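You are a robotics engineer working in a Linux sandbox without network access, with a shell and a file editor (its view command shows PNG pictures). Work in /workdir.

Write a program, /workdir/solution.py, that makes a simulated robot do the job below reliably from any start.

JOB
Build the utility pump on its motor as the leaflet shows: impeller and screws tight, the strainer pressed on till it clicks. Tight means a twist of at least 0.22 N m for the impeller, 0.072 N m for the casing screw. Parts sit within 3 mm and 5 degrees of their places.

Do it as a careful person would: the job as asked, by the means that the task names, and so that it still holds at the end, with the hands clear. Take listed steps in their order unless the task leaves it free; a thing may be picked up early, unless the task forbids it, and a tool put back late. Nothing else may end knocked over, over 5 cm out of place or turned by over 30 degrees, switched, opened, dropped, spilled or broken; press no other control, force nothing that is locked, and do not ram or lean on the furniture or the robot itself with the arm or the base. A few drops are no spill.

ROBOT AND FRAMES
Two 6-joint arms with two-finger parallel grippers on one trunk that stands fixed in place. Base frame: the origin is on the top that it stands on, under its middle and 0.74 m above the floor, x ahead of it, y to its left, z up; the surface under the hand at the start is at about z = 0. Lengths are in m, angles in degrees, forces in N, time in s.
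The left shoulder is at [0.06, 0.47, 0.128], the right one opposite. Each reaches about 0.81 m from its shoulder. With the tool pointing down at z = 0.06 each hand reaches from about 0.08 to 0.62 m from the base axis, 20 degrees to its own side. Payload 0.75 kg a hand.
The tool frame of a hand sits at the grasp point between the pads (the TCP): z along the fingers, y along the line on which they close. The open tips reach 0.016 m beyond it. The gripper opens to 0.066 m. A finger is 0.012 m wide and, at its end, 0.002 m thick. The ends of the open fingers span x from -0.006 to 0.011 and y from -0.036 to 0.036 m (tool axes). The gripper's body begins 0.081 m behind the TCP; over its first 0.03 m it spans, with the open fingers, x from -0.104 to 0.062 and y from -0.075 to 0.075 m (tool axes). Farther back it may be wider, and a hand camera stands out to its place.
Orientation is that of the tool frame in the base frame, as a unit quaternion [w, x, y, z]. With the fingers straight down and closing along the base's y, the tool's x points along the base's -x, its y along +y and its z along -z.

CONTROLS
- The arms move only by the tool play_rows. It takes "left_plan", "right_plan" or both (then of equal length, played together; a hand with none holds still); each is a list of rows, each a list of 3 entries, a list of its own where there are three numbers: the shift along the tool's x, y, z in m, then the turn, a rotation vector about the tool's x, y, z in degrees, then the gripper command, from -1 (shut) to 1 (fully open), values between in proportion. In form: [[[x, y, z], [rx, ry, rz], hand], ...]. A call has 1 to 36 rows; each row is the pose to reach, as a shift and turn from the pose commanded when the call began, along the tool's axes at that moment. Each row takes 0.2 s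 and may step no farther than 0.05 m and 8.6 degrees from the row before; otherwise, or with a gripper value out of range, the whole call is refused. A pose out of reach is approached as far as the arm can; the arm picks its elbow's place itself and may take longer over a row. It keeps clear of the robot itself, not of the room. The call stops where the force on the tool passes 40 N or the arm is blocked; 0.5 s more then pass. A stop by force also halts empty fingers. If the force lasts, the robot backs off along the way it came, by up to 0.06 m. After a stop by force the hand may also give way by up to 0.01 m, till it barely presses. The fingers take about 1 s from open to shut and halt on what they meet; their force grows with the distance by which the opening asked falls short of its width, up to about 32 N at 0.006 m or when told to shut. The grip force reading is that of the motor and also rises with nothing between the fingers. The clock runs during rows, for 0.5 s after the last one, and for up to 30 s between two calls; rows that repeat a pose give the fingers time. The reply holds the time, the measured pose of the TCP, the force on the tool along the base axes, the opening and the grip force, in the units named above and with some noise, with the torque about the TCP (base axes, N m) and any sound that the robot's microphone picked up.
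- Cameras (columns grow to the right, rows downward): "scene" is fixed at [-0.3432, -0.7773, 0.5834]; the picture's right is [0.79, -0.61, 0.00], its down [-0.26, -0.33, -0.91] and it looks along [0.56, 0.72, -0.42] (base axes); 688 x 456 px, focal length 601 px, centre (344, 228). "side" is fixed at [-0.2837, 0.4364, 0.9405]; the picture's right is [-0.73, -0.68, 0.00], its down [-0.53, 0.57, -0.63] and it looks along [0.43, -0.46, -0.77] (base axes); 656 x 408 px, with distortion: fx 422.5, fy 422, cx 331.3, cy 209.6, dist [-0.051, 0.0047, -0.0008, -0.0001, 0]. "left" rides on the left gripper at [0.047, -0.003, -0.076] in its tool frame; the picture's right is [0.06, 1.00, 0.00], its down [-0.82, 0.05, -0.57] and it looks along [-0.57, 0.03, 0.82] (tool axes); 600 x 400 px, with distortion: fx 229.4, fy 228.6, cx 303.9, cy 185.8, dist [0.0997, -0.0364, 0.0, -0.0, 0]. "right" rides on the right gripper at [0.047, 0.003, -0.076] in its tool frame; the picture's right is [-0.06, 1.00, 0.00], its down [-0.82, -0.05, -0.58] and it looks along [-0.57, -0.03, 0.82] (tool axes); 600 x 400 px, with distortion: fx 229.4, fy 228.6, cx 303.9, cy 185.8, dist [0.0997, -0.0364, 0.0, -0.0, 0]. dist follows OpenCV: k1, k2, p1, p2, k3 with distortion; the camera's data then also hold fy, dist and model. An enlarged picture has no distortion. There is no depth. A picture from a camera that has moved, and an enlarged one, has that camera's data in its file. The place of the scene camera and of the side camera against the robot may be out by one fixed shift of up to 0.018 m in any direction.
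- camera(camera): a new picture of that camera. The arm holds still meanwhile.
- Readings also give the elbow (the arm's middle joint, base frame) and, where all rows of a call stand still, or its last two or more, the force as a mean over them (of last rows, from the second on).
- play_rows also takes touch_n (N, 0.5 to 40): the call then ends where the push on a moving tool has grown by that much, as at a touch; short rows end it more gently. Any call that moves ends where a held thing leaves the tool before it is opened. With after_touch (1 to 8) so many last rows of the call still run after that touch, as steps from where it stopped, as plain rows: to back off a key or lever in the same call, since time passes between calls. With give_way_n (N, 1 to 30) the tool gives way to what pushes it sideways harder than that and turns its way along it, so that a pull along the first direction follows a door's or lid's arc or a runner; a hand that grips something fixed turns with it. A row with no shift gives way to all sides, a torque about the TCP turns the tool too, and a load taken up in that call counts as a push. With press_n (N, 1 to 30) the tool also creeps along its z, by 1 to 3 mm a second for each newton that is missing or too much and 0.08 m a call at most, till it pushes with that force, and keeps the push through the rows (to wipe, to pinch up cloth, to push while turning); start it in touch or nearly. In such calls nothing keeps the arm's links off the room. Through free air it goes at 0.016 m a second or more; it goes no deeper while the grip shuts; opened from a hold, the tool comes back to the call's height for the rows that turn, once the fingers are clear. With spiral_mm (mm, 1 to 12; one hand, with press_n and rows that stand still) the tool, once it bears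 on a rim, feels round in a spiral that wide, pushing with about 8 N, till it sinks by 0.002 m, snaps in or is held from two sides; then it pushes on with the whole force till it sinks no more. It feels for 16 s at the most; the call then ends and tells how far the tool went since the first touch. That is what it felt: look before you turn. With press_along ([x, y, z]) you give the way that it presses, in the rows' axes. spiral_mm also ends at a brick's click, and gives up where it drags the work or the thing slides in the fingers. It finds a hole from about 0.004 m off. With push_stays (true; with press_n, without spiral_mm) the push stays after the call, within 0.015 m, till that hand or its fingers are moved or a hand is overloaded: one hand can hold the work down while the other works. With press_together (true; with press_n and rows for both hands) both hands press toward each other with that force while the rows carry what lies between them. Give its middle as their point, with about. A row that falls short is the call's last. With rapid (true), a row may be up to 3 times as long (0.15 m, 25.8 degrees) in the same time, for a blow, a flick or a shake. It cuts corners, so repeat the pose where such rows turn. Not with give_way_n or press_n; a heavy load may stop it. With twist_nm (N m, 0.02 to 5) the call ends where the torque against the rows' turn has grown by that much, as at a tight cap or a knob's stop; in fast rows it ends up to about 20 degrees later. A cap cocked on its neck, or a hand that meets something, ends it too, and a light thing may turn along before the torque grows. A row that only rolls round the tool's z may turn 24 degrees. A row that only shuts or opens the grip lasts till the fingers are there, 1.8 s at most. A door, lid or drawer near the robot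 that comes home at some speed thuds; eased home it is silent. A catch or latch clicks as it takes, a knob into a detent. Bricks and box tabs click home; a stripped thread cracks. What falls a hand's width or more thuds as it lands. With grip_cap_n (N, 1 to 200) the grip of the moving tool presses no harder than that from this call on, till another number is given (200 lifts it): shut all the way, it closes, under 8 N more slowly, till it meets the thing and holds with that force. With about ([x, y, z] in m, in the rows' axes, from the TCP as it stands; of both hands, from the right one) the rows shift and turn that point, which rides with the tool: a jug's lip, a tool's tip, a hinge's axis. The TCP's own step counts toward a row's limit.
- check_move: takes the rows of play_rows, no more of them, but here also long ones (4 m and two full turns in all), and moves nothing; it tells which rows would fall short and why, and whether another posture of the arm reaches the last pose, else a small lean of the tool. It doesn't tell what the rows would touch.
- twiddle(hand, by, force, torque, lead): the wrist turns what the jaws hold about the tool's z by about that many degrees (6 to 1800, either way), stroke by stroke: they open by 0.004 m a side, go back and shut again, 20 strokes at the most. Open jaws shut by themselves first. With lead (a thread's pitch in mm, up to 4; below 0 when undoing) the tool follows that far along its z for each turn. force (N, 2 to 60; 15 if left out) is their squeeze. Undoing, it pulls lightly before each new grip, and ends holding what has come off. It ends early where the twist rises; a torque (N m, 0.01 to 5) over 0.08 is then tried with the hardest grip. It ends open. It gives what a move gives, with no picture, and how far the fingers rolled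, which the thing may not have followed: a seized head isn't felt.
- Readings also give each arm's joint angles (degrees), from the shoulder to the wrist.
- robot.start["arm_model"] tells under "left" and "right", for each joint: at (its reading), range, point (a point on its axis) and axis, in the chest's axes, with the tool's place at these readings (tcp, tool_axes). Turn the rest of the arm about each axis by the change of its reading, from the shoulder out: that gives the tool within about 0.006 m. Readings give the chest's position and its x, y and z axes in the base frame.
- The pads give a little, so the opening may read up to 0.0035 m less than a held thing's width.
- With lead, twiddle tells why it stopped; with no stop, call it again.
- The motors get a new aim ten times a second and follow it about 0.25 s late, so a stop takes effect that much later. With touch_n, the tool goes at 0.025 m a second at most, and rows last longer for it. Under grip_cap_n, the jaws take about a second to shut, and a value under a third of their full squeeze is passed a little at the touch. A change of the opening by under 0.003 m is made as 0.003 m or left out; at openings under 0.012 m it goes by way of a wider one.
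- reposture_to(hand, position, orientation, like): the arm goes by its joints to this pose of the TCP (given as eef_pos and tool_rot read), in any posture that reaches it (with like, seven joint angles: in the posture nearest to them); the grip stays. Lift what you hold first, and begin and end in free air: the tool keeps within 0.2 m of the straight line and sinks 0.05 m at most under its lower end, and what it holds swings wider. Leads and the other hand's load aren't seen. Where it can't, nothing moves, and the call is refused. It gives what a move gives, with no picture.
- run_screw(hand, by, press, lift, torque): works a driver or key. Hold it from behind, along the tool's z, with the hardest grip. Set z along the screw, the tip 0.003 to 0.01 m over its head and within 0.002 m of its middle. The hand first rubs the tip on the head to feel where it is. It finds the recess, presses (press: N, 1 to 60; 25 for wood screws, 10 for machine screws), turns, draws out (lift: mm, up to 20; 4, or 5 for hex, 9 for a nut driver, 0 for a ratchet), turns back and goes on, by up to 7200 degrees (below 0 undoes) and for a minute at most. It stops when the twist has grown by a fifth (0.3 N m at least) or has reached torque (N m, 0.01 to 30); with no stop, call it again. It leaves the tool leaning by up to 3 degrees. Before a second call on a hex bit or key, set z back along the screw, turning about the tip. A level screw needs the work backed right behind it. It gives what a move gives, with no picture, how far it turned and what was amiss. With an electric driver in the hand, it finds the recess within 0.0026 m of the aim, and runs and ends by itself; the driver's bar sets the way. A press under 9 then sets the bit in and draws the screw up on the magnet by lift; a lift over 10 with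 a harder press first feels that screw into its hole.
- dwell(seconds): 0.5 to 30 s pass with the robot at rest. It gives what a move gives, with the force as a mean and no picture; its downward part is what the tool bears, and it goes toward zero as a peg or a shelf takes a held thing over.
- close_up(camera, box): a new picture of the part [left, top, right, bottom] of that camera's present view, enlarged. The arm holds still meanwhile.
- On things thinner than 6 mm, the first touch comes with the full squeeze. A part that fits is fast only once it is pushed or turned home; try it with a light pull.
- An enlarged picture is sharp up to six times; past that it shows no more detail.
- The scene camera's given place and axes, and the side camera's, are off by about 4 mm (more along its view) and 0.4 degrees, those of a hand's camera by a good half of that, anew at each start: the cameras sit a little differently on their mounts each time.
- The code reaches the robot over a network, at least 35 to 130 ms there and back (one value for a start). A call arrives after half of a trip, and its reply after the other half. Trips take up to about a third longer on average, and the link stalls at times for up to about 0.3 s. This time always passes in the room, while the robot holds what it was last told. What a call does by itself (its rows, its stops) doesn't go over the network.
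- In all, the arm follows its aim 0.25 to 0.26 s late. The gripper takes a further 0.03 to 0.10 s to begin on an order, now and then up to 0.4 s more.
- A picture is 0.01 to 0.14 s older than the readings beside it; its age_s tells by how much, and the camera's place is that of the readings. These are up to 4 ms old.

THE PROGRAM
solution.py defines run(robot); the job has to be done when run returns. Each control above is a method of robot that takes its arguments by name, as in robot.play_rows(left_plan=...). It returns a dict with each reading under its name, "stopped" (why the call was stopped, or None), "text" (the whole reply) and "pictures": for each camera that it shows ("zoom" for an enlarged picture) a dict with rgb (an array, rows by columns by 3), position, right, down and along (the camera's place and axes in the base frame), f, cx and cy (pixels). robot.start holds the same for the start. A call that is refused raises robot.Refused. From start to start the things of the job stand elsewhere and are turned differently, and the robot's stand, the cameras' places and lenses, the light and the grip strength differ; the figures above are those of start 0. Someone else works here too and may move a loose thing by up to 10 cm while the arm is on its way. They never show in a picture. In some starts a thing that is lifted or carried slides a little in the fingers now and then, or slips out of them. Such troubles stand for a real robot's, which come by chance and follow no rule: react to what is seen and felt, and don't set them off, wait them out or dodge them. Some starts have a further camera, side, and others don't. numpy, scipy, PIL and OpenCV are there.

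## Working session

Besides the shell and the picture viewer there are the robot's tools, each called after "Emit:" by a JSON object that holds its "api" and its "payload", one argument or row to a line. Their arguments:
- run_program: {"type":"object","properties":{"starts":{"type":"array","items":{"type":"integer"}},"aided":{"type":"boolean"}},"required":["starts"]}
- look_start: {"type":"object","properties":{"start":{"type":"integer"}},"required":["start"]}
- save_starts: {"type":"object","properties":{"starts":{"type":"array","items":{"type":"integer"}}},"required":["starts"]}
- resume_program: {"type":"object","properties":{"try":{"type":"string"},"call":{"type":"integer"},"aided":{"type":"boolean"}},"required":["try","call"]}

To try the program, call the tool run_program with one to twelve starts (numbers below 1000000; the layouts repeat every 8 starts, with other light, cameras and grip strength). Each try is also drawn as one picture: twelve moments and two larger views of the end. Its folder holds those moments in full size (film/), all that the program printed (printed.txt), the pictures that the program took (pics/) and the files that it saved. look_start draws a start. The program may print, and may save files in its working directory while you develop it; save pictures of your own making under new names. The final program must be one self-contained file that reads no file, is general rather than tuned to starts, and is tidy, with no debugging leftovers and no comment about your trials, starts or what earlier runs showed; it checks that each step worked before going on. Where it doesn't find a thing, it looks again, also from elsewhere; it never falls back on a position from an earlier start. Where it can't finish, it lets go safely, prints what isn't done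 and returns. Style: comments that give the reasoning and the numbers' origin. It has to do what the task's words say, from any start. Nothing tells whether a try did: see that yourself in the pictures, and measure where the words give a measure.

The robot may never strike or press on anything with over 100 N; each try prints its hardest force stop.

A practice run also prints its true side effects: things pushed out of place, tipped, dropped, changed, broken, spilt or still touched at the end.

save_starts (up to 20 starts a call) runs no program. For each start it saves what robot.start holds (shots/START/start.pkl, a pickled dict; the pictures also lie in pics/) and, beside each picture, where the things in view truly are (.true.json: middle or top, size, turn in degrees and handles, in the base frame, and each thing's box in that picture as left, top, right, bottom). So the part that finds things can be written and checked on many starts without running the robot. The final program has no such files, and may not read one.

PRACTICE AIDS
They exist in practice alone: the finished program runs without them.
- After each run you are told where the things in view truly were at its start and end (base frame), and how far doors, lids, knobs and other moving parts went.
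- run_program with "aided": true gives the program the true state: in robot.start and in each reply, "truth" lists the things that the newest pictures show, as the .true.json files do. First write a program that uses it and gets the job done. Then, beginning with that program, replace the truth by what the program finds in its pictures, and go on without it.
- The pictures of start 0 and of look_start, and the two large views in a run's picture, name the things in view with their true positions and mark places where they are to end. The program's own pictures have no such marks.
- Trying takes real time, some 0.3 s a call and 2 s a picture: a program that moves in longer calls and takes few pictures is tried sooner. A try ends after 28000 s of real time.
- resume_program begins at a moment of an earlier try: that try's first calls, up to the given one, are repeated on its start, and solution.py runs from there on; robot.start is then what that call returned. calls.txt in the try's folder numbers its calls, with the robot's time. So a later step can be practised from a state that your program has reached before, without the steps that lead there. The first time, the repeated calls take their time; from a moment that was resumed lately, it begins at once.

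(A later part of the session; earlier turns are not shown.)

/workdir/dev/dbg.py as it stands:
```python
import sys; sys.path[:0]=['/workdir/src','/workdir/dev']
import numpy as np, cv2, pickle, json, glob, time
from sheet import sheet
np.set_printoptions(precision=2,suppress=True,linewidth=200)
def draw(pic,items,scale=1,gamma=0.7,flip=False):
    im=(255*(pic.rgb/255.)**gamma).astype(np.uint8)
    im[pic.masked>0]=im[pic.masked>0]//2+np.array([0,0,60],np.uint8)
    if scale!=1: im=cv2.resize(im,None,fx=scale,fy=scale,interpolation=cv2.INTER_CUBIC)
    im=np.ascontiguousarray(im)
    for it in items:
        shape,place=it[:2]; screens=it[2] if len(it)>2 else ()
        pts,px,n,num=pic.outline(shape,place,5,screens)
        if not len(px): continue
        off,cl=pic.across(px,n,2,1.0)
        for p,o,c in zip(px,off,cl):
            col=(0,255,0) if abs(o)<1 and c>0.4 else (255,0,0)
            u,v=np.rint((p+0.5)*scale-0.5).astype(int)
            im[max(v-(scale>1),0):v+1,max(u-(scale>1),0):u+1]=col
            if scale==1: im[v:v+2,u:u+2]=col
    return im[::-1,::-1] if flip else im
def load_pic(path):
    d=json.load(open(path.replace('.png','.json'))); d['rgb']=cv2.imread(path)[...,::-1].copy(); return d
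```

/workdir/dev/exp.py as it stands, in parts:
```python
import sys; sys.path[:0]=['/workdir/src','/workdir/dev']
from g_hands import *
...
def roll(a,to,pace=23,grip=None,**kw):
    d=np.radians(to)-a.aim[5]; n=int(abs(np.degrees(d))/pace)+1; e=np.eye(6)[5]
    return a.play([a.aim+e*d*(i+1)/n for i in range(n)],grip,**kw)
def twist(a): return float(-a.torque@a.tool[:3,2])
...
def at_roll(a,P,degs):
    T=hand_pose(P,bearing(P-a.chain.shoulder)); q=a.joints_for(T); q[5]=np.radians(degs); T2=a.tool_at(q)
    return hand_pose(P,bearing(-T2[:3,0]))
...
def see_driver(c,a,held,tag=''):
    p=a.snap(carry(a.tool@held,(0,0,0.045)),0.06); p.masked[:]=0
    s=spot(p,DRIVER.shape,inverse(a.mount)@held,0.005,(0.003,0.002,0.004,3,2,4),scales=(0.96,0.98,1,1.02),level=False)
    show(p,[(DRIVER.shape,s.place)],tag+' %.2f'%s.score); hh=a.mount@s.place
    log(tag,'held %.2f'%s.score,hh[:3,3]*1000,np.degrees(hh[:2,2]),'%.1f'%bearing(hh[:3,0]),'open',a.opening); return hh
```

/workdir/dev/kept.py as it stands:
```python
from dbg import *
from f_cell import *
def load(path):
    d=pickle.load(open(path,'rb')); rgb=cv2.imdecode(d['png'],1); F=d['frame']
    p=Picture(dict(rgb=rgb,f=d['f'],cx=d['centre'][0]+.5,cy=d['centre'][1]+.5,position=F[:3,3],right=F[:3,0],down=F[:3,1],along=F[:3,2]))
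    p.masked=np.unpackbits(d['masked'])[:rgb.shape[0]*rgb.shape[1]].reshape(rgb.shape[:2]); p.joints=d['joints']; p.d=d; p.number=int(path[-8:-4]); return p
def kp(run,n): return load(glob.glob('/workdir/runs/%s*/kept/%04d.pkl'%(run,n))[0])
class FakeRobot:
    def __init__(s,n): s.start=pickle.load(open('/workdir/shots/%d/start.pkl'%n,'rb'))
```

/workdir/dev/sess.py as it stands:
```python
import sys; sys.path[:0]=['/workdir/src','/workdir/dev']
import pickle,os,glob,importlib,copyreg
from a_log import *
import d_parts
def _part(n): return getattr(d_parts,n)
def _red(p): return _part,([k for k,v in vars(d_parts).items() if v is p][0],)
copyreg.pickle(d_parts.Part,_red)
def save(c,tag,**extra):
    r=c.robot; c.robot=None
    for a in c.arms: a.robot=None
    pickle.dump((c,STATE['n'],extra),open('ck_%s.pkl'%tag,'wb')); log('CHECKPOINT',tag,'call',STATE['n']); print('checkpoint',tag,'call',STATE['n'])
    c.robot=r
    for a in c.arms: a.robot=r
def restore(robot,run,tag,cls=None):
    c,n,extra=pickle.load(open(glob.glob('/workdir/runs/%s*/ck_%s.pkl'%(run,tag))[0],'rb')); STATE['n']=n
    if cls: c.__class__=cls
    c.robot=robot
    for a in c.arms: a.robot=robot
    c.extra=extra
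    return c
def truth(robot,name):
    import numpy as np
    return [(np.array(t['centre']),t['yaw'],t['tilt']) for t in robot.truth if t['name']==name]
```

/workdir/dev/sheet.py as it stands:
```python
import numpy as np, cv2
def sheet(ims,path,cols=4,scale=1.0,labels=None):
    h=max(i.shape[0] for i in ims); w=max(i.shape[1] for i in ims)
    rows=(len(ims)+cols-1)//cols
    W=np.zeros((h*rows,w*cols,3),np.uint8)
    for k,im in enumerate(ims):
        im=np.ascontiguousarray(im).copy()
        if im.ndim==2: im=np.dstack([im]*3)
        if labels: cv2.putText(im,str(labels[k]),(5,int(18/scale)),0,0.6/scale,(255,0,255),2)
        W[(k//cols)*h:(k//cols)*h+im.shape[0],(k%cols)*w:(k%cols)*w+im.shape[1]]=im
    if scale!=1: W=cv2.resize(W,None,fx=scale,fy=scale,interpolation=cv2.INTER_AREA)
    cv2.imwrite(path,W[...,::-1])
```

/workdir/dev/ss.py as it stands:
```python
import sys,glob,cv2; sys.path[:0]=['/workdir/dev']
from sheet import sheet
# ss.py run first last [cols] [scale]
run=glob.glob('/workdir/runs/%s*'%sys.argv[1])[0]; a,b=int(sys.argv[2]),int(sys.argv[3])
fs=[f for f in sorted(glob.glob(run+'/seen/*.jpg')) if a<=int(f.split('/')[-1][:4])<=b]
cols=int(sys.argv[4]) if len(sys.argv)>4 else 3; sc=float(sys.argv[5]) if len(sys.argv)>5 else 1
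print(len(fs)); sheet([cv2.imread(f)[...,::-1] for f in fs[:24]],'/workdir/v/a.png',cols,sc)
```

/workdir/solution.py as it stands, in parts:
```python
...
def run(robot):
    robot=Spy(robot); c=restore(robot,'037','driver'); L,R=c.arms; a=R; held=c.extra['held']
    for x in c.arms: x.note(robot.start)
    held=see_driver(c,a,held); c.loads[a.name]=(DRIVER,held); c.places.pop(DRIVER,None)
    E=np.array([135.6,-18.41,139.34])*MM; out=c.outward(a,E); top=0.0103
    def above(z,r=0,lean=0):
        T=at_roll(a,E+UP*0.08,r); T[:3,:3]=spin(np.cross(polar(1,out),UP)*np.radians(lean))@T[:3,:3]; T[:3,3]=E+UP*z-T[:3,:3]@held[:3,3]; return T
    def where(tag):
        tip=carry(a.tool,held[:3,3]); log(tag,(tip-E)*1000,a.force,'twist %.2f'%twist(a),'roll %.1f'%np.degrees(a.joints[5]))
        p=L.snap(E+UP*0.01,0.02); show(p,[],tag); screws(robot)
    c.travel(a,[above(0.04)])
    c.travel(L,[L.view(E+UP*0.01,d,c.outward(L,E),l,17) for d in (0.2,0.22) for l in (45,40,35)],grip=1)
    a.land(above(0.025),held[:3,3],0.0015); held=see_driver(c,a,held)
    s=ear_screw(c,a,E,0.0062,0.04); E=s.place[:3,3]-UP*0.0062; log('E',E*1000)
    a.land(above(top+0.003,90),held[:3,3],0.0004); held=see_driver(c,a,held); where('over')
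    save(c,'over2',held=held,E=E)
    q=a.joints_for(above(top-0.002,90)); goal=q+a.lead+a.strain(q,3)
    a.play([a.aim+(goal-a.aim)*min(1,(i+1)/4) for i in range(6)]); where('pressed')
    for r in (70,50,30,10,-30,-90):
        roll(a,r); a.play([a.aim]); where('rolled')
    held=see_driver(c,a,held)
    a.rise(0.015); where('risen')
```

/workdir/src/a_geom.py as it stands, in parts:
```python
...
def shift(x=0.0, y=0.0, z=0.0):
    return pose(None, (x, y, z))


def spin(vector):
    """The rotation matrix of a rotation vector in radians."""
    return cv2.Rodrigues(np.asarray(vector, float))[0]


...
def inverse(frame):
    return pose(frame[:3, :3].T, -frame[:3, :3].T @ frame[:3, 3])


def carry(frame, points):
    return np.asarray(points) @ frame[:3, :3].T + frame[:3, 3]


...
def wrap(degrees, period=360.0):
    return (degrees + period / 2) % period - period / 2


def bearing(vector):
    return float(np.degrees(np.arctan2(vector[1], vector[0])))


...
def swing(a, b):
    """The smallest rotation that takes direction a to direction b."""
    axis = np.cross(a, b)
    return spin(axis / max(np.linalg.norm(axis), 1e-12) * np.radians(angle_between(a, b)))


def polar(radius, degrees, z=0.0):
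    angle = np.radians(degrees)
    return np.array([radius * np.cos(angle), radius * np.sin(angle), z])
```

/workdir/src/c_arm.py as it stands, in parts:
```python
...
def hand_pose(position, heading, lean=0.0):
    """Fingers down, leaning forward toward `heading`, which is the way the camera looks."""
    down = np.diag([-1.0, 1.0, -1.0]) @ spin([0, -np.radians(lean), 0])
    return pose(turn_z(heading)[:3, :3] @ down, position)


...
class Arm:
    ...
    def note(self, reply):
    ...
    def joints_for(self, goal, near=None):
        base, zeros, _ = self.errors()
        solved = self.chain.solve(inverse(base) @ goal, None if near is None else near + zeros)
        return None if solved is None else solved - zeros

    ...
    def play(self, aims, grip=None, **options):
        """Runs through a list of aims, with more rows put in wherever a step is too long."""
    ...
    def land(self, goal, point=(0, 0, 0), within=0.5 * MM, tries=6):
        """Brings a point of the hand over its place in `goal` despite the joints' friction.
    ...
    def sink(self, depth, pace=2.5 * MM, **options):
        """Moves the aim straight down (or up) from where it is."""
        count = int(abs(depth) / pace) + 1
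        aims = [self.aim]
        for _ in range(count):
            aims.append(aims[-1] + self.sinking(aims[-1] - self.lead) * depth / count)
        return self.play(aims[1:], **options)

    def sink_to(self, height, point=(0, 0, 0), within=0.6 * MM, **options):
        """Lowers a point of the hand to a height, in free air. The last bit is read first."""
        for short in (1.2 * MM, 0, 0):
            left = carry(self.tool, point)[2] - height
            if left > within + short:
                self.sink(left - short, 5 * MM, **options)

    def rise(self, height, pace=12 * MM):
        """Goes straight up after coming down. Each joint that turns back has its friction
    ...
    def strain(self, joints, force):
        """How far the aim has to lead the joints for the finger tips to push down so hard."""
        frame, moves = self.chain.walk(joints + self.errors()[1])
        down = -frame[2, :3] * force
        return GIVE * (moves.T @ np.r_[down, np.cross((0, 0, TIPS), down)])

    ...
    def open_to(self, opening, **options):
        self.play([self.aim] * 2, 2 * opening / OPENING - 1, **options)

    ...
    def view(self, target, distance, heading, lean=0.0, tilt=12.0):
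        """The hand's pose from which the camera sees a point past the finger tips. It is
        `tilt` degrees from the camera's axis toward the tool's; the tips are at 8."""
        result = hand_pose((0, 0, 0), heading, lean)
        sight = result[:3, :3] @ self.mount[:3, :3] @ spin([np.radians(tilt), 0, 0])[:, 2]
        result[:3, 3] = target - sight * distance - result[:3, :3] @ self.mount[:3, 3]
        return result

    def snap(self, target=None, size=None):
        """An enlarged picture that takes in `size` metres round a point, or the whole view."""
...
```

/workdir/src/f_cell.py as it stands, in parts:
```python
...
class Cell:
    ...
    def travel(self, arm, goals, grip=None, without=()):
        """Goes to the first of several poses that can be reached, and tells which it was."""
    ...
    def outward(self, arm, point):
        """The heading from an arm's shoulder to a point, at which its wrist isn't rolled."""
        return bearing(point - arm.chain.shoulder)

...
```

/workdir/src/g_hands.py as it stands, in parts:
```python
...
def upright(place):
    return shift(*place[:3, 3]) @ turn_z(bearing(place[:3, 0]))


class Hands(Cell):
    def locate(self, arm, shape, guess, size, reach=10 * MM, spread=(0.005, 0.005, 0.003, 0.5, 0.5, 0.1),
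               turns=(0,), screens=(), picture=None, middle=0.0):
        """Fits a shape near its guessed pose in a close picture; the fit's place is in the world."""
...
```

```bash
cd /workdir; grep -v calibration runs/038_start15/log.txt | grep -v "  locate" | cut -c1-200; python3 dev/ss.py 038 437 600 6 0.45
```

```text
[539 0s]  held 0.07 [ 4.78 -1.65 73.6 ] [-0.37  0.53] -178.6 open 0.0
[544 691s]   land [  1.29   1.11 -13.74] 2.38 [ 0.21  0.16  0.73 -0.01 -0.44  0.23]
[545 693s]   land [ 0.19 -2.09 -6.25] 0.88 [ 0.34 -2.46  2.15 -0.01 -1.6   0.58]
[546 695s]   land [ 0.58 -2.21  1.09] 0.52 [ 0.35 -2.66  1.23  0.1  -1.31  0.32]
[547 697s]   land [ 0.59 -0.25  0.22] 0.34 [ 0.46 -2.69  1.48  0.09 -1.95  0.74]
[548 697s]  held 0.11 [ 7.13 -5.71 67.78] [-0.7   1.13] 177.9 open 0.0
[549 697s] E [135.68 -18.42 139.22]
[550 701s]   land [0.26 3.94 5.23] 1.32 [ 0.46 -2.69  1.48  0.09 -1.95  0.74]
[551 703s]   land [-0.82  0.54  0.02] 0.18 [ 0.58 -2.36  1.98 -0.2  -1.51  0.6 ]
[552 705s]   land [-0.92 -0.73 -0.2 ] 0.23 [ 0.45 -2.39  2.03 -0.09 -1.51  0.48]
[553 707s]   land [ 0.79 -0.5   2.94] 0.29 [ 0.33 -2.15  1.64  0.   -1.26  0.38]
[554 708s]   land [ 0.08  0.69 -2.8 ] 0.24 [ 0.49 -1.86  1.76 -0.07 -1.41  0.42]
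[555 710s]   land [-0.31 -0.5   0.8 ] 0.39 [ 0.5  -2.18  1.71 -0.11 -1.24  0.54]
[556 710s]  held 0.10 [ 5.68 -3.53 70.08] [-0.97  0.82] 175.8 open 0.0
[556 710s] over [ 1.47  1.4  11.79] [ 4.3 16.1  5.9] twist 0.15 roll 89.4
[557 710s] truth [([142.0, -19.0, 124.0], -83.0, 0)]
[557 710s] CHECKPOINT over2 call 557
[558 712s] pressed [-0.15 -0.98  6.99] [ 3.55 13.52  4.03] twist 0.10 roll 89.7
[559 712s] truth [([142.0, -19.0, 124.0], -83.0, 0)]
[561 714s] rolled [-0.1  -4.09  6.35] [ 1.29  4.12 -0.55] twist -0.13 roll 70.5
[562 714s] truth [([142.0, -19.0, 124.0], -83.0, 0)]
[564 716s] rolled [ 0.88 -4.91  6.35] [1.35 8.89 2.38] twist -0.15 roll 50.3
[565 716s] truth [([142.0, -19.0, 124.0], -83.0, 0)]
[567 717s] rolled [ 3.2  -5.65  6.35] [1.32 5.52 0.18] twist -0.13 roll 30.6
[568 717s] truth [([142.0, -19.0, 124.0], -83.0, 0)]
[570 719s] rolled [ 5.41 -5.25  6.33] [ 1.45 10.34  2.15] twist -0.11 roll 10.7
[571 719s] truth [([142.0, -19.0, 124.0], -83.0, 0)]
[573 721s] rolled [ 8.97 -3.44  6.31] [1.28 5.83 1.23] twist -0.14 roll -29.4
[574 721s] truth [([142.0, -19.0, 124.0], -83.0, 0)]
[576 723s] rolled [10.21  3.45  6.44] [ 0.81  4.74 -0.22] twist -0.15 roll -89.3
[577 723s] truth [([142.0, -19.0, 124.0], -83.0, 0)]
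[578 723s]  held 0.11 [ 9.89 -7.07 67.37] [-1.31  0.02] 175.7 open 0.0
[579 724s] risen [14.03  4.17 23.29] [ -1.9 -13.5  -6.7] twist -0.06 roll -89.8
[580 724s] truth [([142.0, -19.0, 124.0], -83.0, 0)]
14
```

View /workdir/v/a.png

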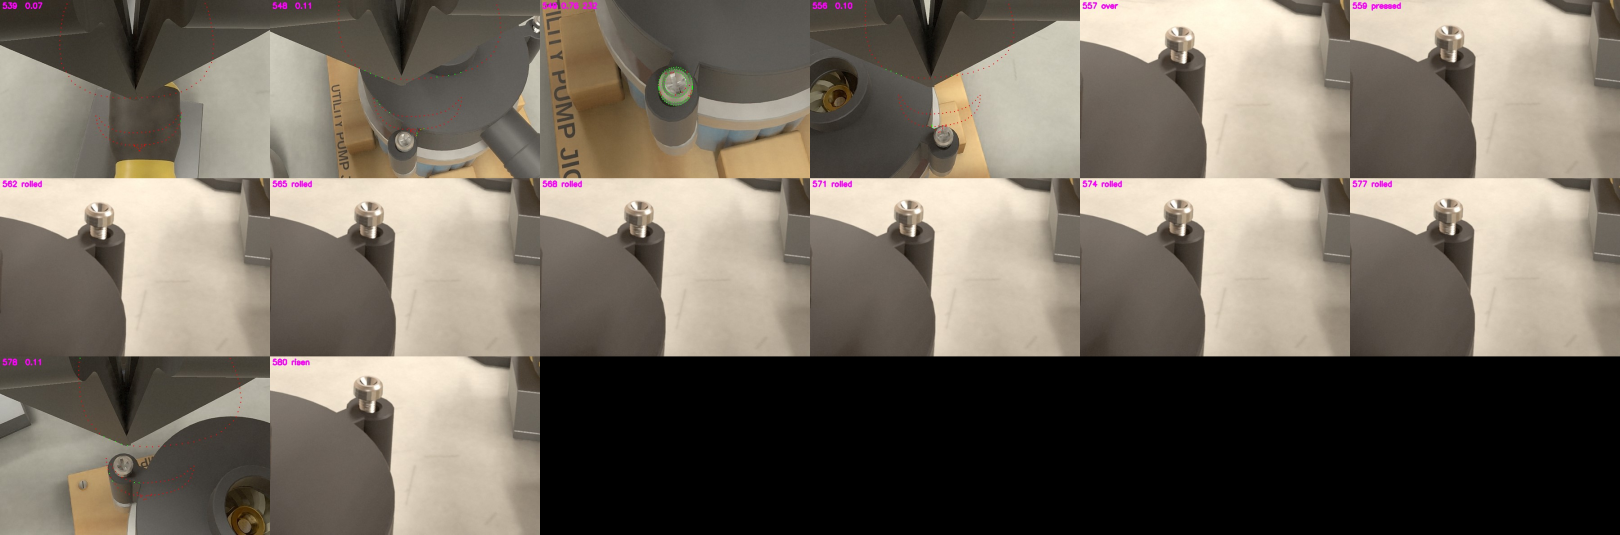

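```bash
cd /workdir; cat >> dev/exp.py <<'EOF'
def take_driver(c,a,D,H=0.085,fore=0.0):
    c.places[DRIVER]=D; c.places[STAND]=shift(*D[:2,3]); out=c.outward(a,D[:3,3])
    c.travel(a,[a.view(D[:3,3]+UP*0.06,0.2,out,10,12)],grip=1,without=(DRIVER,STAND))
    seen=c.locate(a,DRIVER.shape,upright(D),0.1,0.02,(0.003,0.003,0.001,1.5,1.5,6),range(0,90,10),middle=0.06); D=seen.place; log(D[:3,3]*1000,D[:3,2],bearing(D[:3,0]))
    S=c.locate(a,STAND.shape,shift(*D[:2,3]),0.1,0.006,(0.003,0.003,0.001,.3,.3,4),range(0,90,5),screens=[(DRIVER.shape,D)],picture=seen.picture).place; log('stand',S[:3,3]*1000)
    h=out+wrap(bearing(D[:3,0])-out,90)
    def grip(D,up):
        T=hand_pose((0,0,0),h); T[:3,:3]=swing(UP,D[:3,2])@T[:3,:3]; T[:3,3]=carry(D,(0,0,H+up)); return T@shift(x=-fore)
    c.travel(a,[grip(D,0.05)],grip=0.7,without=(DRIVER,STAND))
    a.land(grip(D,0.025),within=0.001)
    seen=c.locate(a,DRIVER.shape,D,0.08,0.006,(0.002,0.002,0.001,1,1,3),middle=0.07); D=seen.place; log(D[:3,3]*1000,D[:3,2],bearing(D[:3,0]))
    a.land(grip(D,0.008),within=0.0005); g=grip(D,0); a.sink_to(g[2,3]); log('at grasp',gap(g,a.tool)[:3]*1000,a.force)
    a.open_to(0,grip_cap_n=200); log('shut',a.opening,a.reply[a.name+'_gripper_force'],gap(g,a.tool)[:3]*1000,a.force)
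    held=see_driver(c,a,inverse(a.tool)@D,'shut'); g=a.tool
    a.rise(0.015,0.004); a.sink(-0.035,0.004); log('lifted',(a.tool-g)[:3,3]@g[:3,:3]*1000,a.force)
    held=see_driver(c,a,held,'lifted'); c.loads[a.name]=(DRIVER,held); del c.places[DRIVER]; c.places[STAND]=S
    return held
EOF
python3 - <<'EOF'
s=open('/workdir/solution.py').read()
s=s.replace("restore(robot,'037','driver'); L,R=c.arms; a=R; held=c.extra['held']","restore(robot,'029','inall'); L,R=c.arms; a=R")
s=s.replace("    held=see_driver(c,a,held); c.loads[a.name]=(DRIVER,held); c.places.pop(DRIVER,None)\n","    held=take_driver(c,a,shift(0.046,-0.286,0.005),0.085,0.001)\n")
open('/workdir/solution.py','w').write(s)
EOF
```

```text
(no output)
```

Emit:
{"api": "resume_program", "payload": {
  "try": "029_start15",
  "call": 437,
  "aided": true
}}

```text
start 15: the program crashed; ended at 575 s after 21 calls; force stops 1, the hardest at 42 N; side effects: up driver is still touched; picture: runs/039_start15/film.png
truly, at the start (base frame, m): seal seat middle [0.036, 0.229, 0.005], turned -107.0 degrees; shaft seal middle [-0.038, 0.166, 0.006], turned -94.0 degrees; casing gasket middle [0.231, 0.377, 0.016], turned -128.0 degrees; volute casing middle [0.281, -0.207, 0.025], turned -89.0 degrees; impeller middle [0.257, 0.225, 0.006], turned -76.0 degrees; casing screw middle [0.017, -0.115, 0.029], turned -76.0 degrees; casing screw middle [0.037, -0.193, 0.029], turned -76.0 degrees; inlet strainer middle [0.228, -0.396, 0.012], turned -61.0 degrees; leaflet middle [0.476, 0.14, 0.133], turned -79.0 degrees; gasket rest middle [0.231, 0.377, 0.007], turned -128.0 degrees; stubby screwdriver middle [0.05, -0.284, 0.054], turned 83.0 degrees; driver holder middle [0.052, -0.287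, 0.018], turned -87.0 degrees
truly, at the end (base frame, m): casing gasket middle [0.176, 0.03, 0.102], turned -165.0 degrees; volute casing middle [0.184, 0.018, 0.129], turned -91.0 degrees; casing screw middle [0.142, -0.019, 0.124], turned -83.0 degrees; inlet strainer middle [0.228, -0.396, 0.012], turned -61.0 degrees; stubby screwdriver middle [0.131, -0.023, 0.234], turned 75.0 degrees; screw holder middle [0.027, -0.154, 0.012], turned -76.0 degrees; leaflet middle [0.476, 0.14, 0.133], turned -79.0 degrees; driver holder middle [0.052, -0.288, 0.018], turned -87.0 degrees; gasket rest middle [0.231, 0.377, 0.007], turned -128.0 degrees
Traceback (most recent call last):
  File "solution.py", line 16, in run
    c.travel(L,[L.view(E+UP*0.01,d,c.outward(L,E),l,17) for d in (0.2,0.22) for l in (45,40,35)],grip=1)
    ~~~~~~~~^^^^^^^^^^^^^^^^^^^^^^^^^^^^^^^^^^^^^^^^^^^^^^^^^^^^^^^^^^^^^^^^^^^^^^^^^^^^^^^^^^^^^^^^^^^^
  File "/workdir/src/f_cell.py", line 100, in travel
    arm.go(*way, grip=grip)
    ~~~~~~^^^^^^^^^^^^^^^^^
  File "/workdir/src/c_arm.py", line 278, in go
    raise Trouble(f"the {self.name} arm was stopped on its way")
c_arm.Trouble: the left arm was stopped on its way
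```

```bash
cd /workdir; grep -v calibration runs/039_start15/log.txt | grep -v "  locate" | cut -c1-400; tail -2 runs/039_start15/moves.txt
```

```text
[440 552s] [  47.73 -285.33    5.37] [-0.03 -0.01  1.  ] 12.27282627131785
[440 552s] stand [  47.55 -284.79   -1.16]
[443 556s]   land [0.49 0.95 6.92] 1.89 [ 0.05 -1.65 -0.25  1.19 -0.22  0.4 ]
[444 558s]   land [-0.33 -0.06 -0.33] 0.21 [ 0.42  0.13 -0.02  1.01 -0.37  0.49]
[445 558s] [  47.53 -284.85    4.85] [-0.03 -0.01  1.  ] 14.86982018533345
[446 560s]   land [-0.49 -0.52 -0.5 ] 0.46 [ 0.42  0.13 -0.02  1.01 -0.37  0.49]
[447 562s]   land [-0.08 -0.42 -0.62] 0.34 [ 0.35  0.06 -0.03  0.98 -0.42  0.19]
[449 563s] at grasp [-0.01  0.58 -0.23] [1.4 1.8 5.2]
[450 565s] shut 0.0333 32.9 [0.49 0.71 1.17] [1.26 1.94 3.91]
[451 565s] shut held 0.44 [ 0.58 -0.52 83.  ] [0.19 0.29] -91.2 open 0.0333
[453 569s] lifted [  2.64  -0.76 -50.22] [-0.4 -0.5 -6.3]
[454 569s] lifted held 0.43 [-1.09 -0.81 82.93] [1.42 0.53] -90.9 open 0.0333
[458 575s] play_rows ['stopped in row 10 (right hand): the force on the tool passed its limit at 42 N (the readings are from after the stop) (hand on the other arm); the commanded pose is now the measured one']
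[458 575s] STOPPED stopped in row 10 (right hand): the force on the tool passed its limit at 42 N (the readings are from after the stop) (hand on the other arm); the commanded pose is now the measured one [ 3.82  2.77 -0.28  0.11 -3.17 -3.79] ['stopped in row 10 (right hand): the force on the tool passed its limit at 42 N (the readings are from after the stop) (hand on the other arm); the commande
456 right 12 80.983 22.281 52.095 -0.134 104.273 0.301 81.624 22.502 53.037 -1.142 104.095 0.061 0.0333 -2.5 -15.9 -7.5 0.11 -0.08 0.11
458 left 10 82.073 -17.519 121.422 -1.763 28.469 -3.520 78.257 -20.287 121.706 -1.877 31.640 0.272 0.0655 0.6 -0.4 -3.2 -0.14 -0.05 -0.05
```

View /workdir/runs/039_start15/film.png

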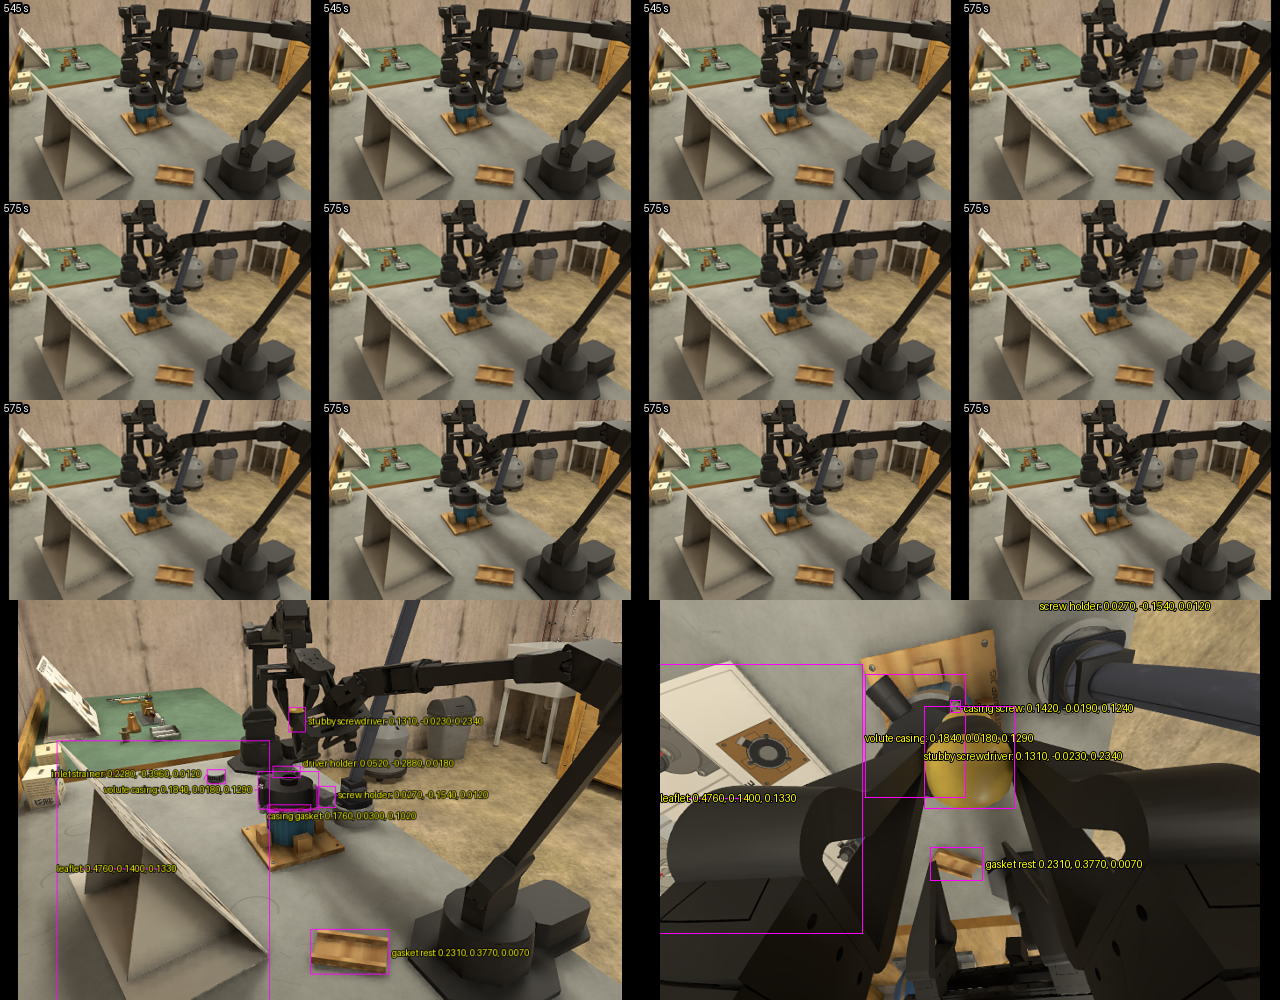

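```bash
cd /workdir; sed -i 's/for d in (0.2,0.22) for l in (45,40,35)/for d in (0.33,0.31) for l in (50,45,40)/' solution.py
```

```text
(no output)
```

Emit:
{"api": "resume_program", "payload": {
  "try": "029_start15",
  "call": 437,
  "aided": true
}}

```text
start 15: the program ran to its end; ended at 603 s after 54 calls; force stops 0; side effects: up driver is still touched; picture: runs/040_start15/film.png
truly, at the start (base frame, m): seal seat middle [0.036, 0.229, 0.005], turned -107.0 degrees; shaft seal middle [-0.038, 0.166, 0.006], turned -94.0 degrees; casing gasket middle [0.231, 0.377, 0.016], turned -128.0 degrees; volute casing middle [0.281, -0.207, 0.025], turned -89.0 degrees; impeller middle [0.257, 0.225, 0.006], turned -76.0 degrees; casing screw middle [0.017, -0.115, 0.029], turned -76.0 degrees; casing screw middle [0.037, -0.193, 0.029], turned -76.0 degrees; inlet strainer middle [0.228, -0.396, 0.012], turned -61.0 degrees; leaflet middle [0.476, 0.14, 0.133], turned -79.0 degrees; gasket rest middle [0.231, 0.377, 0.007], turned -128.0 degrees; stubby screwdriver middle [0.05, -0.284, 0.054], turned 83.0 degrees; driver holder middle [0.052, -0.287, 0.018], turned -87.0 degrees
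truly, at the end (base frame, m): casing gasket middle [0.176, 0.03, 0.102], turned -165.0 degrees; volute casing middle [0.184, 0.018, 0.129], turned -91.0 degrees; impeller middle [0.176, 0.03, 0.127], turned 148.0 degrees; casing screw middle [0.142, 0.079, 0.124], turned -87.0 degrees; casing screw middle [0.142, -0.019, 0.124], turned -80.0 degrees; inlet strainer middle [0.228, -0.396, 0.012], turned -61.0 degrees; stubby screwdriver middle [0.138, -0.022, 0.208], turned 175.0 degrees; screw holder middle [0.027, -0.154, 0.012], turned -76.0 degrees; gasket rest middle [0.231, 0.377, 0.007], turned -128.0 degrees; driver holder middle [0.052, -0.287, 0.018], turned -87.0 degrees; leaflet middle [0.476, 0.14, 0.133], turned -79.0 degrees
checkpoint over2 call 468
```

```bash
cd /workdir; grep -v calibration runs/040_start15/log.txt | grep -v "  locate" | cut -c1-200 | tail -32; cat > dev/t22.py <<'EOF'
import sys; sys.path[:0]=['/workdir/src','/workdir/dev']
from kept import *
ims=[]
for f in sorted(glob.glob('/workdir/runs/%s*/kept/*.pkl'%sys.argv[1])):
    p=load(f)
    if p.d['hand']=='left':
        p.masked[:]=0; im=np.ascontiguousarray(cv2.resize(draw(p,[])[::-1,::-1][118:278,240:360],None,fx=2.5,fy=2.5,interpolation=cv2.INTER_CUBIC)); cv2.putText(im,str(p.number),(5,18),0,.6,(255,0,255),2); ims.append(im)
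sheet(ims[:20],'/workdir/v/a.png',5,1)
EOF
python3 dev/t22.py 040
```

```text
[451 565s] shut held 0.44 [-0.24 -0.91 82.93] [0.35 0.57] -90.9 open 0.0333
[453 569s] lifted [  2.45  -0.3  -50.34] [ 2.1  0.5 -6.5]
[454 569s] lifted held 0.43 [-1.33 -1.08 82.9 ] [1.16 0.71] -90.8 open 0.0333
[459 577s]   land [ -2.13   2.47 -11.98] 1.60 [ 0.28  0.01 -0.    1.1  -0.49 -0.02]
[460 579s]   land [-0.75  0.12 -1.7 ] 0.26 [ 0.12 -1.71  0.35  0.85 -0.55  0.48]
[461 580s]   land [1.15 0.48 0.03] 0.14 [-0.1  -1.42 -0.42  1.05  0.1   0.37]
[462 580s]  held 0.40 [ 1.91 -0.77 76.52] [0.04 0.78] -88.7 open 0.0333
[463 580s] E [135.54 -18.21 139.1 ]
[464 585s]   land [1.33 0.51 0.97] 0.28 [-0.1  -1.42 -0.42  1.05  0.1   0.37]
[465 587s]   land [-0.35 -0.57 -0.17] 0.12 [ 0.14 -1.76  0.28  0.9  -0.37  0.37]
[466 588s]   land [-0.29 -0.05  0.03] 0.18 [ 0.09 -1.73  0.22  0.95 -0.39  0.33]
[467 588s]  held 0.45 [ 1.17 -0.39 81.58] [-0.85  0.19] -90.1 open 0.0333
[467 588s] over [0.49 0.23 8.27] [ 4.  14.2  3.7] twist 0.14 roll 89.6
[468 588s] truth [([142.0, -19.0, 124.0], -83.0, 0)]
[468 588s] CHECKPOINT over2 call 468
[469 591s] pressed [ 0.15 -0.76  7.36] [2.79 8.75 2.28] twist 0.12 roll 89.8
[470 591s] truth [([142.0, -19.0, 124.0], -83.0, 0)]
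[472 592s] rolled [ 0.27 -0.39  6.64] [1.95 9.78 0.68] twist -0.16 roll 70.4
[473 592s] truth [([142.0, -19.0, 124.0], -83.0, 0)]
[475 594s] rolled [-0.61 -1.62  7.37] [1.38 4.25 0.05] twist -0.11 roll 50.3
[476 594s] truth [([142.0, -19.0, 124.0], -80.0, 0)]
[478 596s] rolled [-0.28 -1.69  7.47] [1.17 6.63 1.39] twist -0.09 roll 30.6
[479 596s] truth [([142.0, -19.0, 124.0], -80.0, 0)]
[481 598s] rolled [ 0.22 -1.66  7.55] [ 1.41  4.73 -0.07] twist -0.11 roll 10.5
[482 598s] truth [([142.0, -19.0, 124.0], -80.0, 0)]
[484 599s] rolled [ 0.7  -1.1   7.64] [1.56 7.68 1.58] twist -0.16 roll -29.6
[485 599s] truth [([142.0, -19.0, 124.0], -80.0, 0)]
[487 602s] rolled [ 0.72 -0.55  7.94] [-0.08  1.04 -1.84] twist -0.16 roll -89.4
[488 602s] truth [([142.0, -19.0, 124.0], -80.0, 0)]
[489 602s]  held 0.45 [-0.24  0.13 81.86] [ 0.36 -0.26] -88.0 open 0.0335
[490 603s] risen [-1.22 -4.77 20.17] [ -1.8 -14.6  -8. ] twist -0.13 roll -89.7
[491 603s] truth [([142.0, -19.0, 124.0], -80.0, 0)]
```

View /workdir/v/a.png

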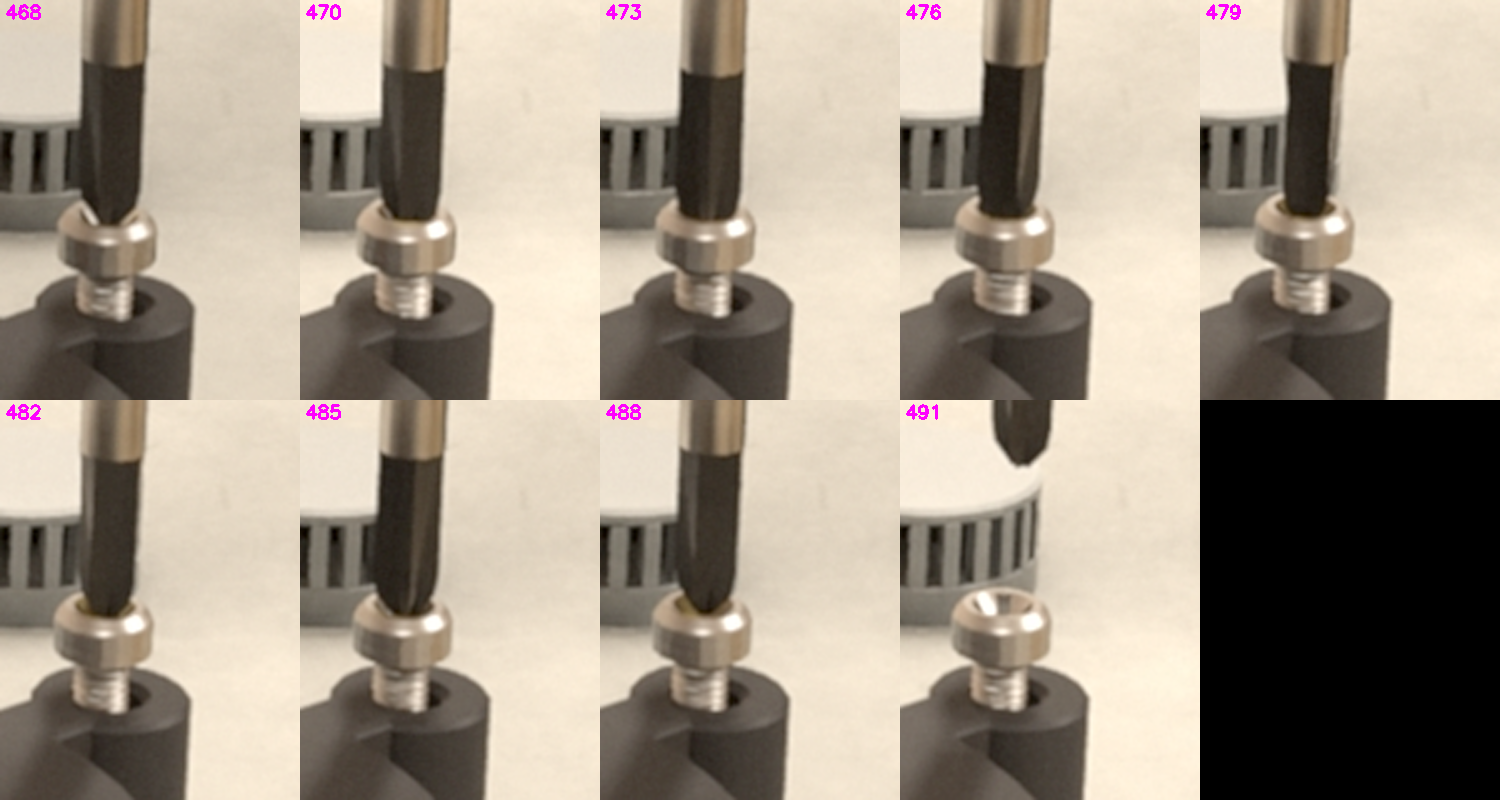

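```bash
cd /workdir; cat > solution.py <<'EOF'
import sys; sys.path[:0]=['/workdir/src','/workdir/dev']
from exp import *
def run(robot):
    robot=Spy(robot); c=restore(robot,'040','over2'); L,R=c.arms; a=R; held=c.extra['held']; E=c.extra['E']
    for x in c.arms: x.note(robot.start)
    out=c.outward(a,E); top=0.0103
    def above(z,r=0,lean=0):
        T=at_roll(a,E+UP*0.08,r); T[:3,:3]=spin(np.cross(polar(1,out),UP)*np.radians(lean))@T[:3,:3]; T[:3,3]=E+UP*z-T[:3,:3]@held[:3,3]; return T
    def where(tag,look=True):
        if look: p=L.snap(E+UP*0.01,0.02)
        tip=carry(a.tool,held[:3,3]); log(tag,(tip-E)*1000,a.force,'twist %.2f'%twist(a),'roll %.1f'%np.degrees(a.joints[5]),[(round(p[2]*1000),y,t) for p,y,t in truth(robot,'casing screw') if p[1]<0])
    for k,(lean,force) in enumerate(((0,7),(0,12),(5,10),(10,10),(15,10))):
        log('=== lean',lean,force)
        if k:
            a.go(above(top+0.015,90,lean)); a.land(above(top+0.012,90,lean),held[:3,3],0.001); held=see_driver(c,a,held); a.land(above(top+0.003,90,lean),held[:3,3],0.0005)
        q=a.joints_for(above(top-0.003,90,lean)); goal=q+a.lead+a.strain(q,force)
        a.play([a.aim+(goal-a.aim)*min(1,(i+1)/4) for i in range(6)]); where('pressed')
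        for r in (45,0,-90):
            roll(a,r); a.play([a.aim]); where('rolled')
        held=see_driver(c,a,held)
        a.rise(0.012+force*0.001); where('risen',False)
EOF
```

```text
(no output)
```

Emit:
{"api": "resume_program", "payload": {
  "try": "040_start15",
  "call": 468,
  "aided": true
}}

```text
start 15: the program ran to its end; ended at 685 s after 86 calls; force stops 0; side effects: none; picture: runs/041_start15/film.png
truly, at the start (base frame, m): seal seat middle [0.036, 0.229, 0.005], turned -107.0 degrees; shaft seal middle [-0.038, 0.166, 0.006], turned -94.0 degrees; casing gasket middle [0.231, 0.377, 0.016], turned -128.0 degrees; volute casing middle [0.281, -0.207, 0.025], turned -89.0 degrees; impeller middle [0.257, 0.225, 0.006], turned -76.0 degrees; casing screw middle [0.017, -0.115, 0.029], turned -76.0 degrees; casing screw middle [0.037, -0.193, 0.029], turned -76.0 degrees; inlet strainer middle [0.228, -0.396, 0.012], turned -61.0 degrees; leaflet middle [0.476, 0.14, 0.133], turned -79.0 degrees; gasket rest middle [0.231, 0.377, 0.007], turned -128.0 degrees; stubby screwdriver middle [0.05, -0.284, 0.054], turned 83.0 degrees; driver holder middle [0.052, -0.287, 0.018], turned -87.0 degrees
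truly, at the end (base frame, m): casing gasket middle [0.176, 0.03, 0.102], turned -165.0 degrees; volute casing middle [0.184, 0.018, 0.129], turned -91.0 degrees; impeller middle [0.176, 0.03, 0.127], turned 148.0 degrees; casing screw middle [0.142, 0.079, 0.124], turned -87.0 degrees; casing screw middle [0.142, -0.019, 0.124], turned 26.0 degrees; inlet strainer middle [0.228, -0.396, 0.012], turned -61.0 degrees; stubby screwdriver middle [0.064, -0.077, 0.017], turned -59.0 degrees; screw holder middle [0.027, -0.154, 0.012], turned -76.0 degrees; gasket rest middle [0.231, 0.377, 0.007], turned -128.0 degrees; driver holder middle [0.052, -0.287, 0.018], turned -87.0 degrees; leaflet middle [0.476, 0.14, 0.133], turned -79.0 degrees
```

```bash
cd /workdir; grep -v calibration runs/041_start15/log.txt | grep -v "  locate" | cut -c1-200; python3 dev/t22.py 041
```

```text
[468 0s] === lean 0 7
[470 591s] pressed [0.05 0.1  8.33] [ 3.14 13.05  8.69] twist 0.08 roll 89.9 [(124, -101.0, 0)]
[473 592s] rolled [-0.92 -0.35  7.94] [0.98 7.   4.16] twist -0.15 roll 45.2 [(124, -60.0, 0)]
[476 594s] rolled [-0.42 -3.05  7.17] [0.   1.67 0.97] twist -0.12 roll 0.4 [(124, -13.0, 0)]
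[479 597s] rolled [ 0.71 -2.22  6.97] [-1.12 -7.58 -3.74] twist -0.13 roll -89.5 [(124, 50.0, 0)]
[480 597s]  held 0.40 [ 4.03 -0.29 78.9 ] [-2.39 -0.03] -90.9 open 0.0333
[481 598s] risen [ 3.27 -5.15 22.19] [ -2.7 -14.   -8.2] twist -0.14 roll -89.6 [(124, 25.0, 0)]
[481 598s] === lean 0 12
[483 606s]   land [ 0.19 -0.05 -0.53] 0.15 [ 0.09 -1.73  0.22  0.95 -0.39  0.33]
[484 606s]  held 0.49 [ 3.77 -0.3  81.13] [-2.85  0.12] -90.0 open 0.0333
[485 608s]   land [ 0.29 -0.25 -0.09] 0.16 [ 0.09 -1.73  0.22  0.95 -0.39  0.33]
[487 610s] pressed [ 0.14 -0.66  6.79] [2.67 9.44 9.08] twist 0.13 roll 89.7 [(124, 25.0, 0)]
[490 612s] rolled [-0.76 -1.41  6.66] [1.51 9.72 8.18] twist -0.14 roll 45.4 [(124, 26.0, 0)]
[493 614s] rolled [ 0.02 -2.78  6.46] [1.4  9.09 8.29] twist -0.10 roll 0.3 [(124, 26.0, 0)]
[496 616s] rolled [ 9.77 -1.96  6.5 ] [ 0.5  -4.42 -0.87] twist -0.14 roll -89.5 [(124, 26.0, 0)]
[497 616s]  held 0.13 [ 2.87  0.21 74.39] [-4.38 -0.05] -91.3 open 0.0263
[498 618s] play_rows ['stopped in row 4 (right hand): the held thing left the tool; the commanded pose is now the measured one']
[498 618s] STOPPED stopped in row 4 (right hand): the held thing left the tool; the commanded pose is now the measured one [-0.01 -0.19 -1.06  1.07  0.21 -0.33] ['stopped in row 4 (right hand): the he
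[498 618s] risen [ 5.28 -6.39 26.37] [1.2 2.7 0.5] twist 0.05 roll -89.7 [(124, 26.0, 0)]
[498 618s] === lean 5 10
[500 626s]   land [-1.87  1.51 10.61] 1.78 [ 0.09 -1.73  0.22  0.95 -0.39  0.33]
[501 628s]   land [-0.12 -0.68 -1.34] 0.19 [ 0.42 -0.68  0.58 -0.04 -0.32  0.74]
[502 628s]  held 0.14 [ 2.18 -0.17 71.04] [-4.25  0.1 ] -90.9 open 0.0
[503 630s]   land [ 0.38 -0.71 -0.84] 0.32 [ 0.42 -0.68  0.58 -0.04 -0.32  0.74]
[504 632s]   land [-0.58 -0.5  -0.33] 0.25 [ 0.41 -0.68  0.49  0.05 -0.31  0.58]
[505 633s]   land [-0.5  -0.24 -0.31] 0.18 [ 0.37 -0.69  0.47  0.05 -0.37  0.66]
[507 635s] pressed [-1.17 -3.53  1.85] [2.25 5.5  3.88] twist 0.10 roll 90.0 [(124, 26.0, 0)]
[510 637s] rolled [-1.02 -5.01  0.55] [1.69 7.69 4.22] twist -0.18 roll 45.3 [(124, 26.0, 0)]
[513 639s] rolled [ 0.39 -6.17  0.4 ] [0.68 2.53 1.68] twist -0.09 roll 0.2 [(124, 26.0, 0)]
[516 641s] rolled [ 2.23 -5.39  0.35] [ 0.18 -2.14 -0.18] twist -0.15 roll -89.7 [(124, 26.0, 0)]
[517 641s]  held 0.15 [ 1.85 -4.24 66.37] [-4.06  0.36] -93.4 open 0.0
[518 643s] risen [ 1.85 -3.96 28.97] [ -2.7 -11.7  -6.5] twist -0.14 roll -89.6 [(124, 26.0, 0)]
[518 643s] === lean 10 10
[520 650s]   land [-1.21  0.43 -0.66] 0.35 [ 0.37 -0.69  0.47  0.05 -0.37  0.66]
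[521 652s]   land [ 0.32  0.06 -0.49] 0.12 [ 0.34 -0.57  0.21 -0.06 -0.08  0.55]
[522 652s]  held 0.13 [-2.34 -6.61 67.33] [-4.49  0.54] -93.3 open 0.0
[523 654s]   land [ 0.07 -0.31  7.78] 1.10 [ 0.34 -0.57  0.21 -0.06 -0.08  0.55]
[524 656s]   land [0.16 0.1  0.86] 0.07 [0.22 0.46 0.11 0.18 0.07 0.38]
[526 658s] pressed [-1.09 -5.26 -2.15] [1.22 0.54 3.52] twist 0.12 roll 90.3 [(124, 26.0, 0)]
[529 660s] rolled [ 3.42 -2.24 -3.76] [0.18 1.13 2.19] twist -0.11 roll 45.2 [(124, 26.0, 0)]
[532 662s] rolled [ 3.97  1.9  -3.36] [-0.41 -4.28 -0.47] twist -0.13 roll 0.4 [(124, 26.0, 0)]
[535 664s] rolled [-4.82  7.46 -3.29] [-0.55 -5.27 -0.62] twist -0.16 roll -89.8 [(124, 26.0, 0)]
[536 664s]  held 0.11 [ 1.26 -9.89 70.34] [-3.53  0.47] -90.8 open 0.0
[537 666s] risen [-1.52  6.7  15.34] [-0.8 -7.4 -5. ] twist -0.13 roll -89.9 [(124, 26.0, 0)]
[537 666s] === lean 15 10
[539 673s]   land [-0.09 -0.09  0.99] 0.30 [0.22 0.46 0.11 0.18 0.07 0.38]
[540 673s]  held 0.17 [  2.6  -11.26  62.5 ] [-3.97 -0.08] -85.7 open 0.0
[541 675s]   land [ 0.24 -0.09  0.42] 0.27 [0.22 0.46 0.11 0.18 0.07 0.38]
[543 677s] pressed [-1.28 -6.73 -2.81] [1.04 0.71 3.61] twist 0.13 roll 89.4 [(124, 26.0, 0)]
[546 679s] rolled [ 7.35 -6.81 -3.91] [1.06 1.93 4.17] twist -0.18 roll 45.4 [(124, 26.0, 0)]
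[549 681s] rolled [12.3  -1.74 -3.68] [-0.62 -3.24 -0.14] twist -0.10 roll 0.2 [(124, 26.0, 0)]
[552 683s] rolled [ 5.8  12.68 -1.46] [-1.09 -6.41 -1.56] twist -0.13 roll -89.6 [(124, 26.0, 0)]
[553 683s]  held 0.09 [ 0.21 -7.52 61.43] [-3.63  0.62] -86.2 open 0.0
[554 685s] risen [ 2.11  6.48 17.78] [-1.  -1.1 -4.6] twist -0.14 roll -89.9 [(124, 26.0, 0)]
```

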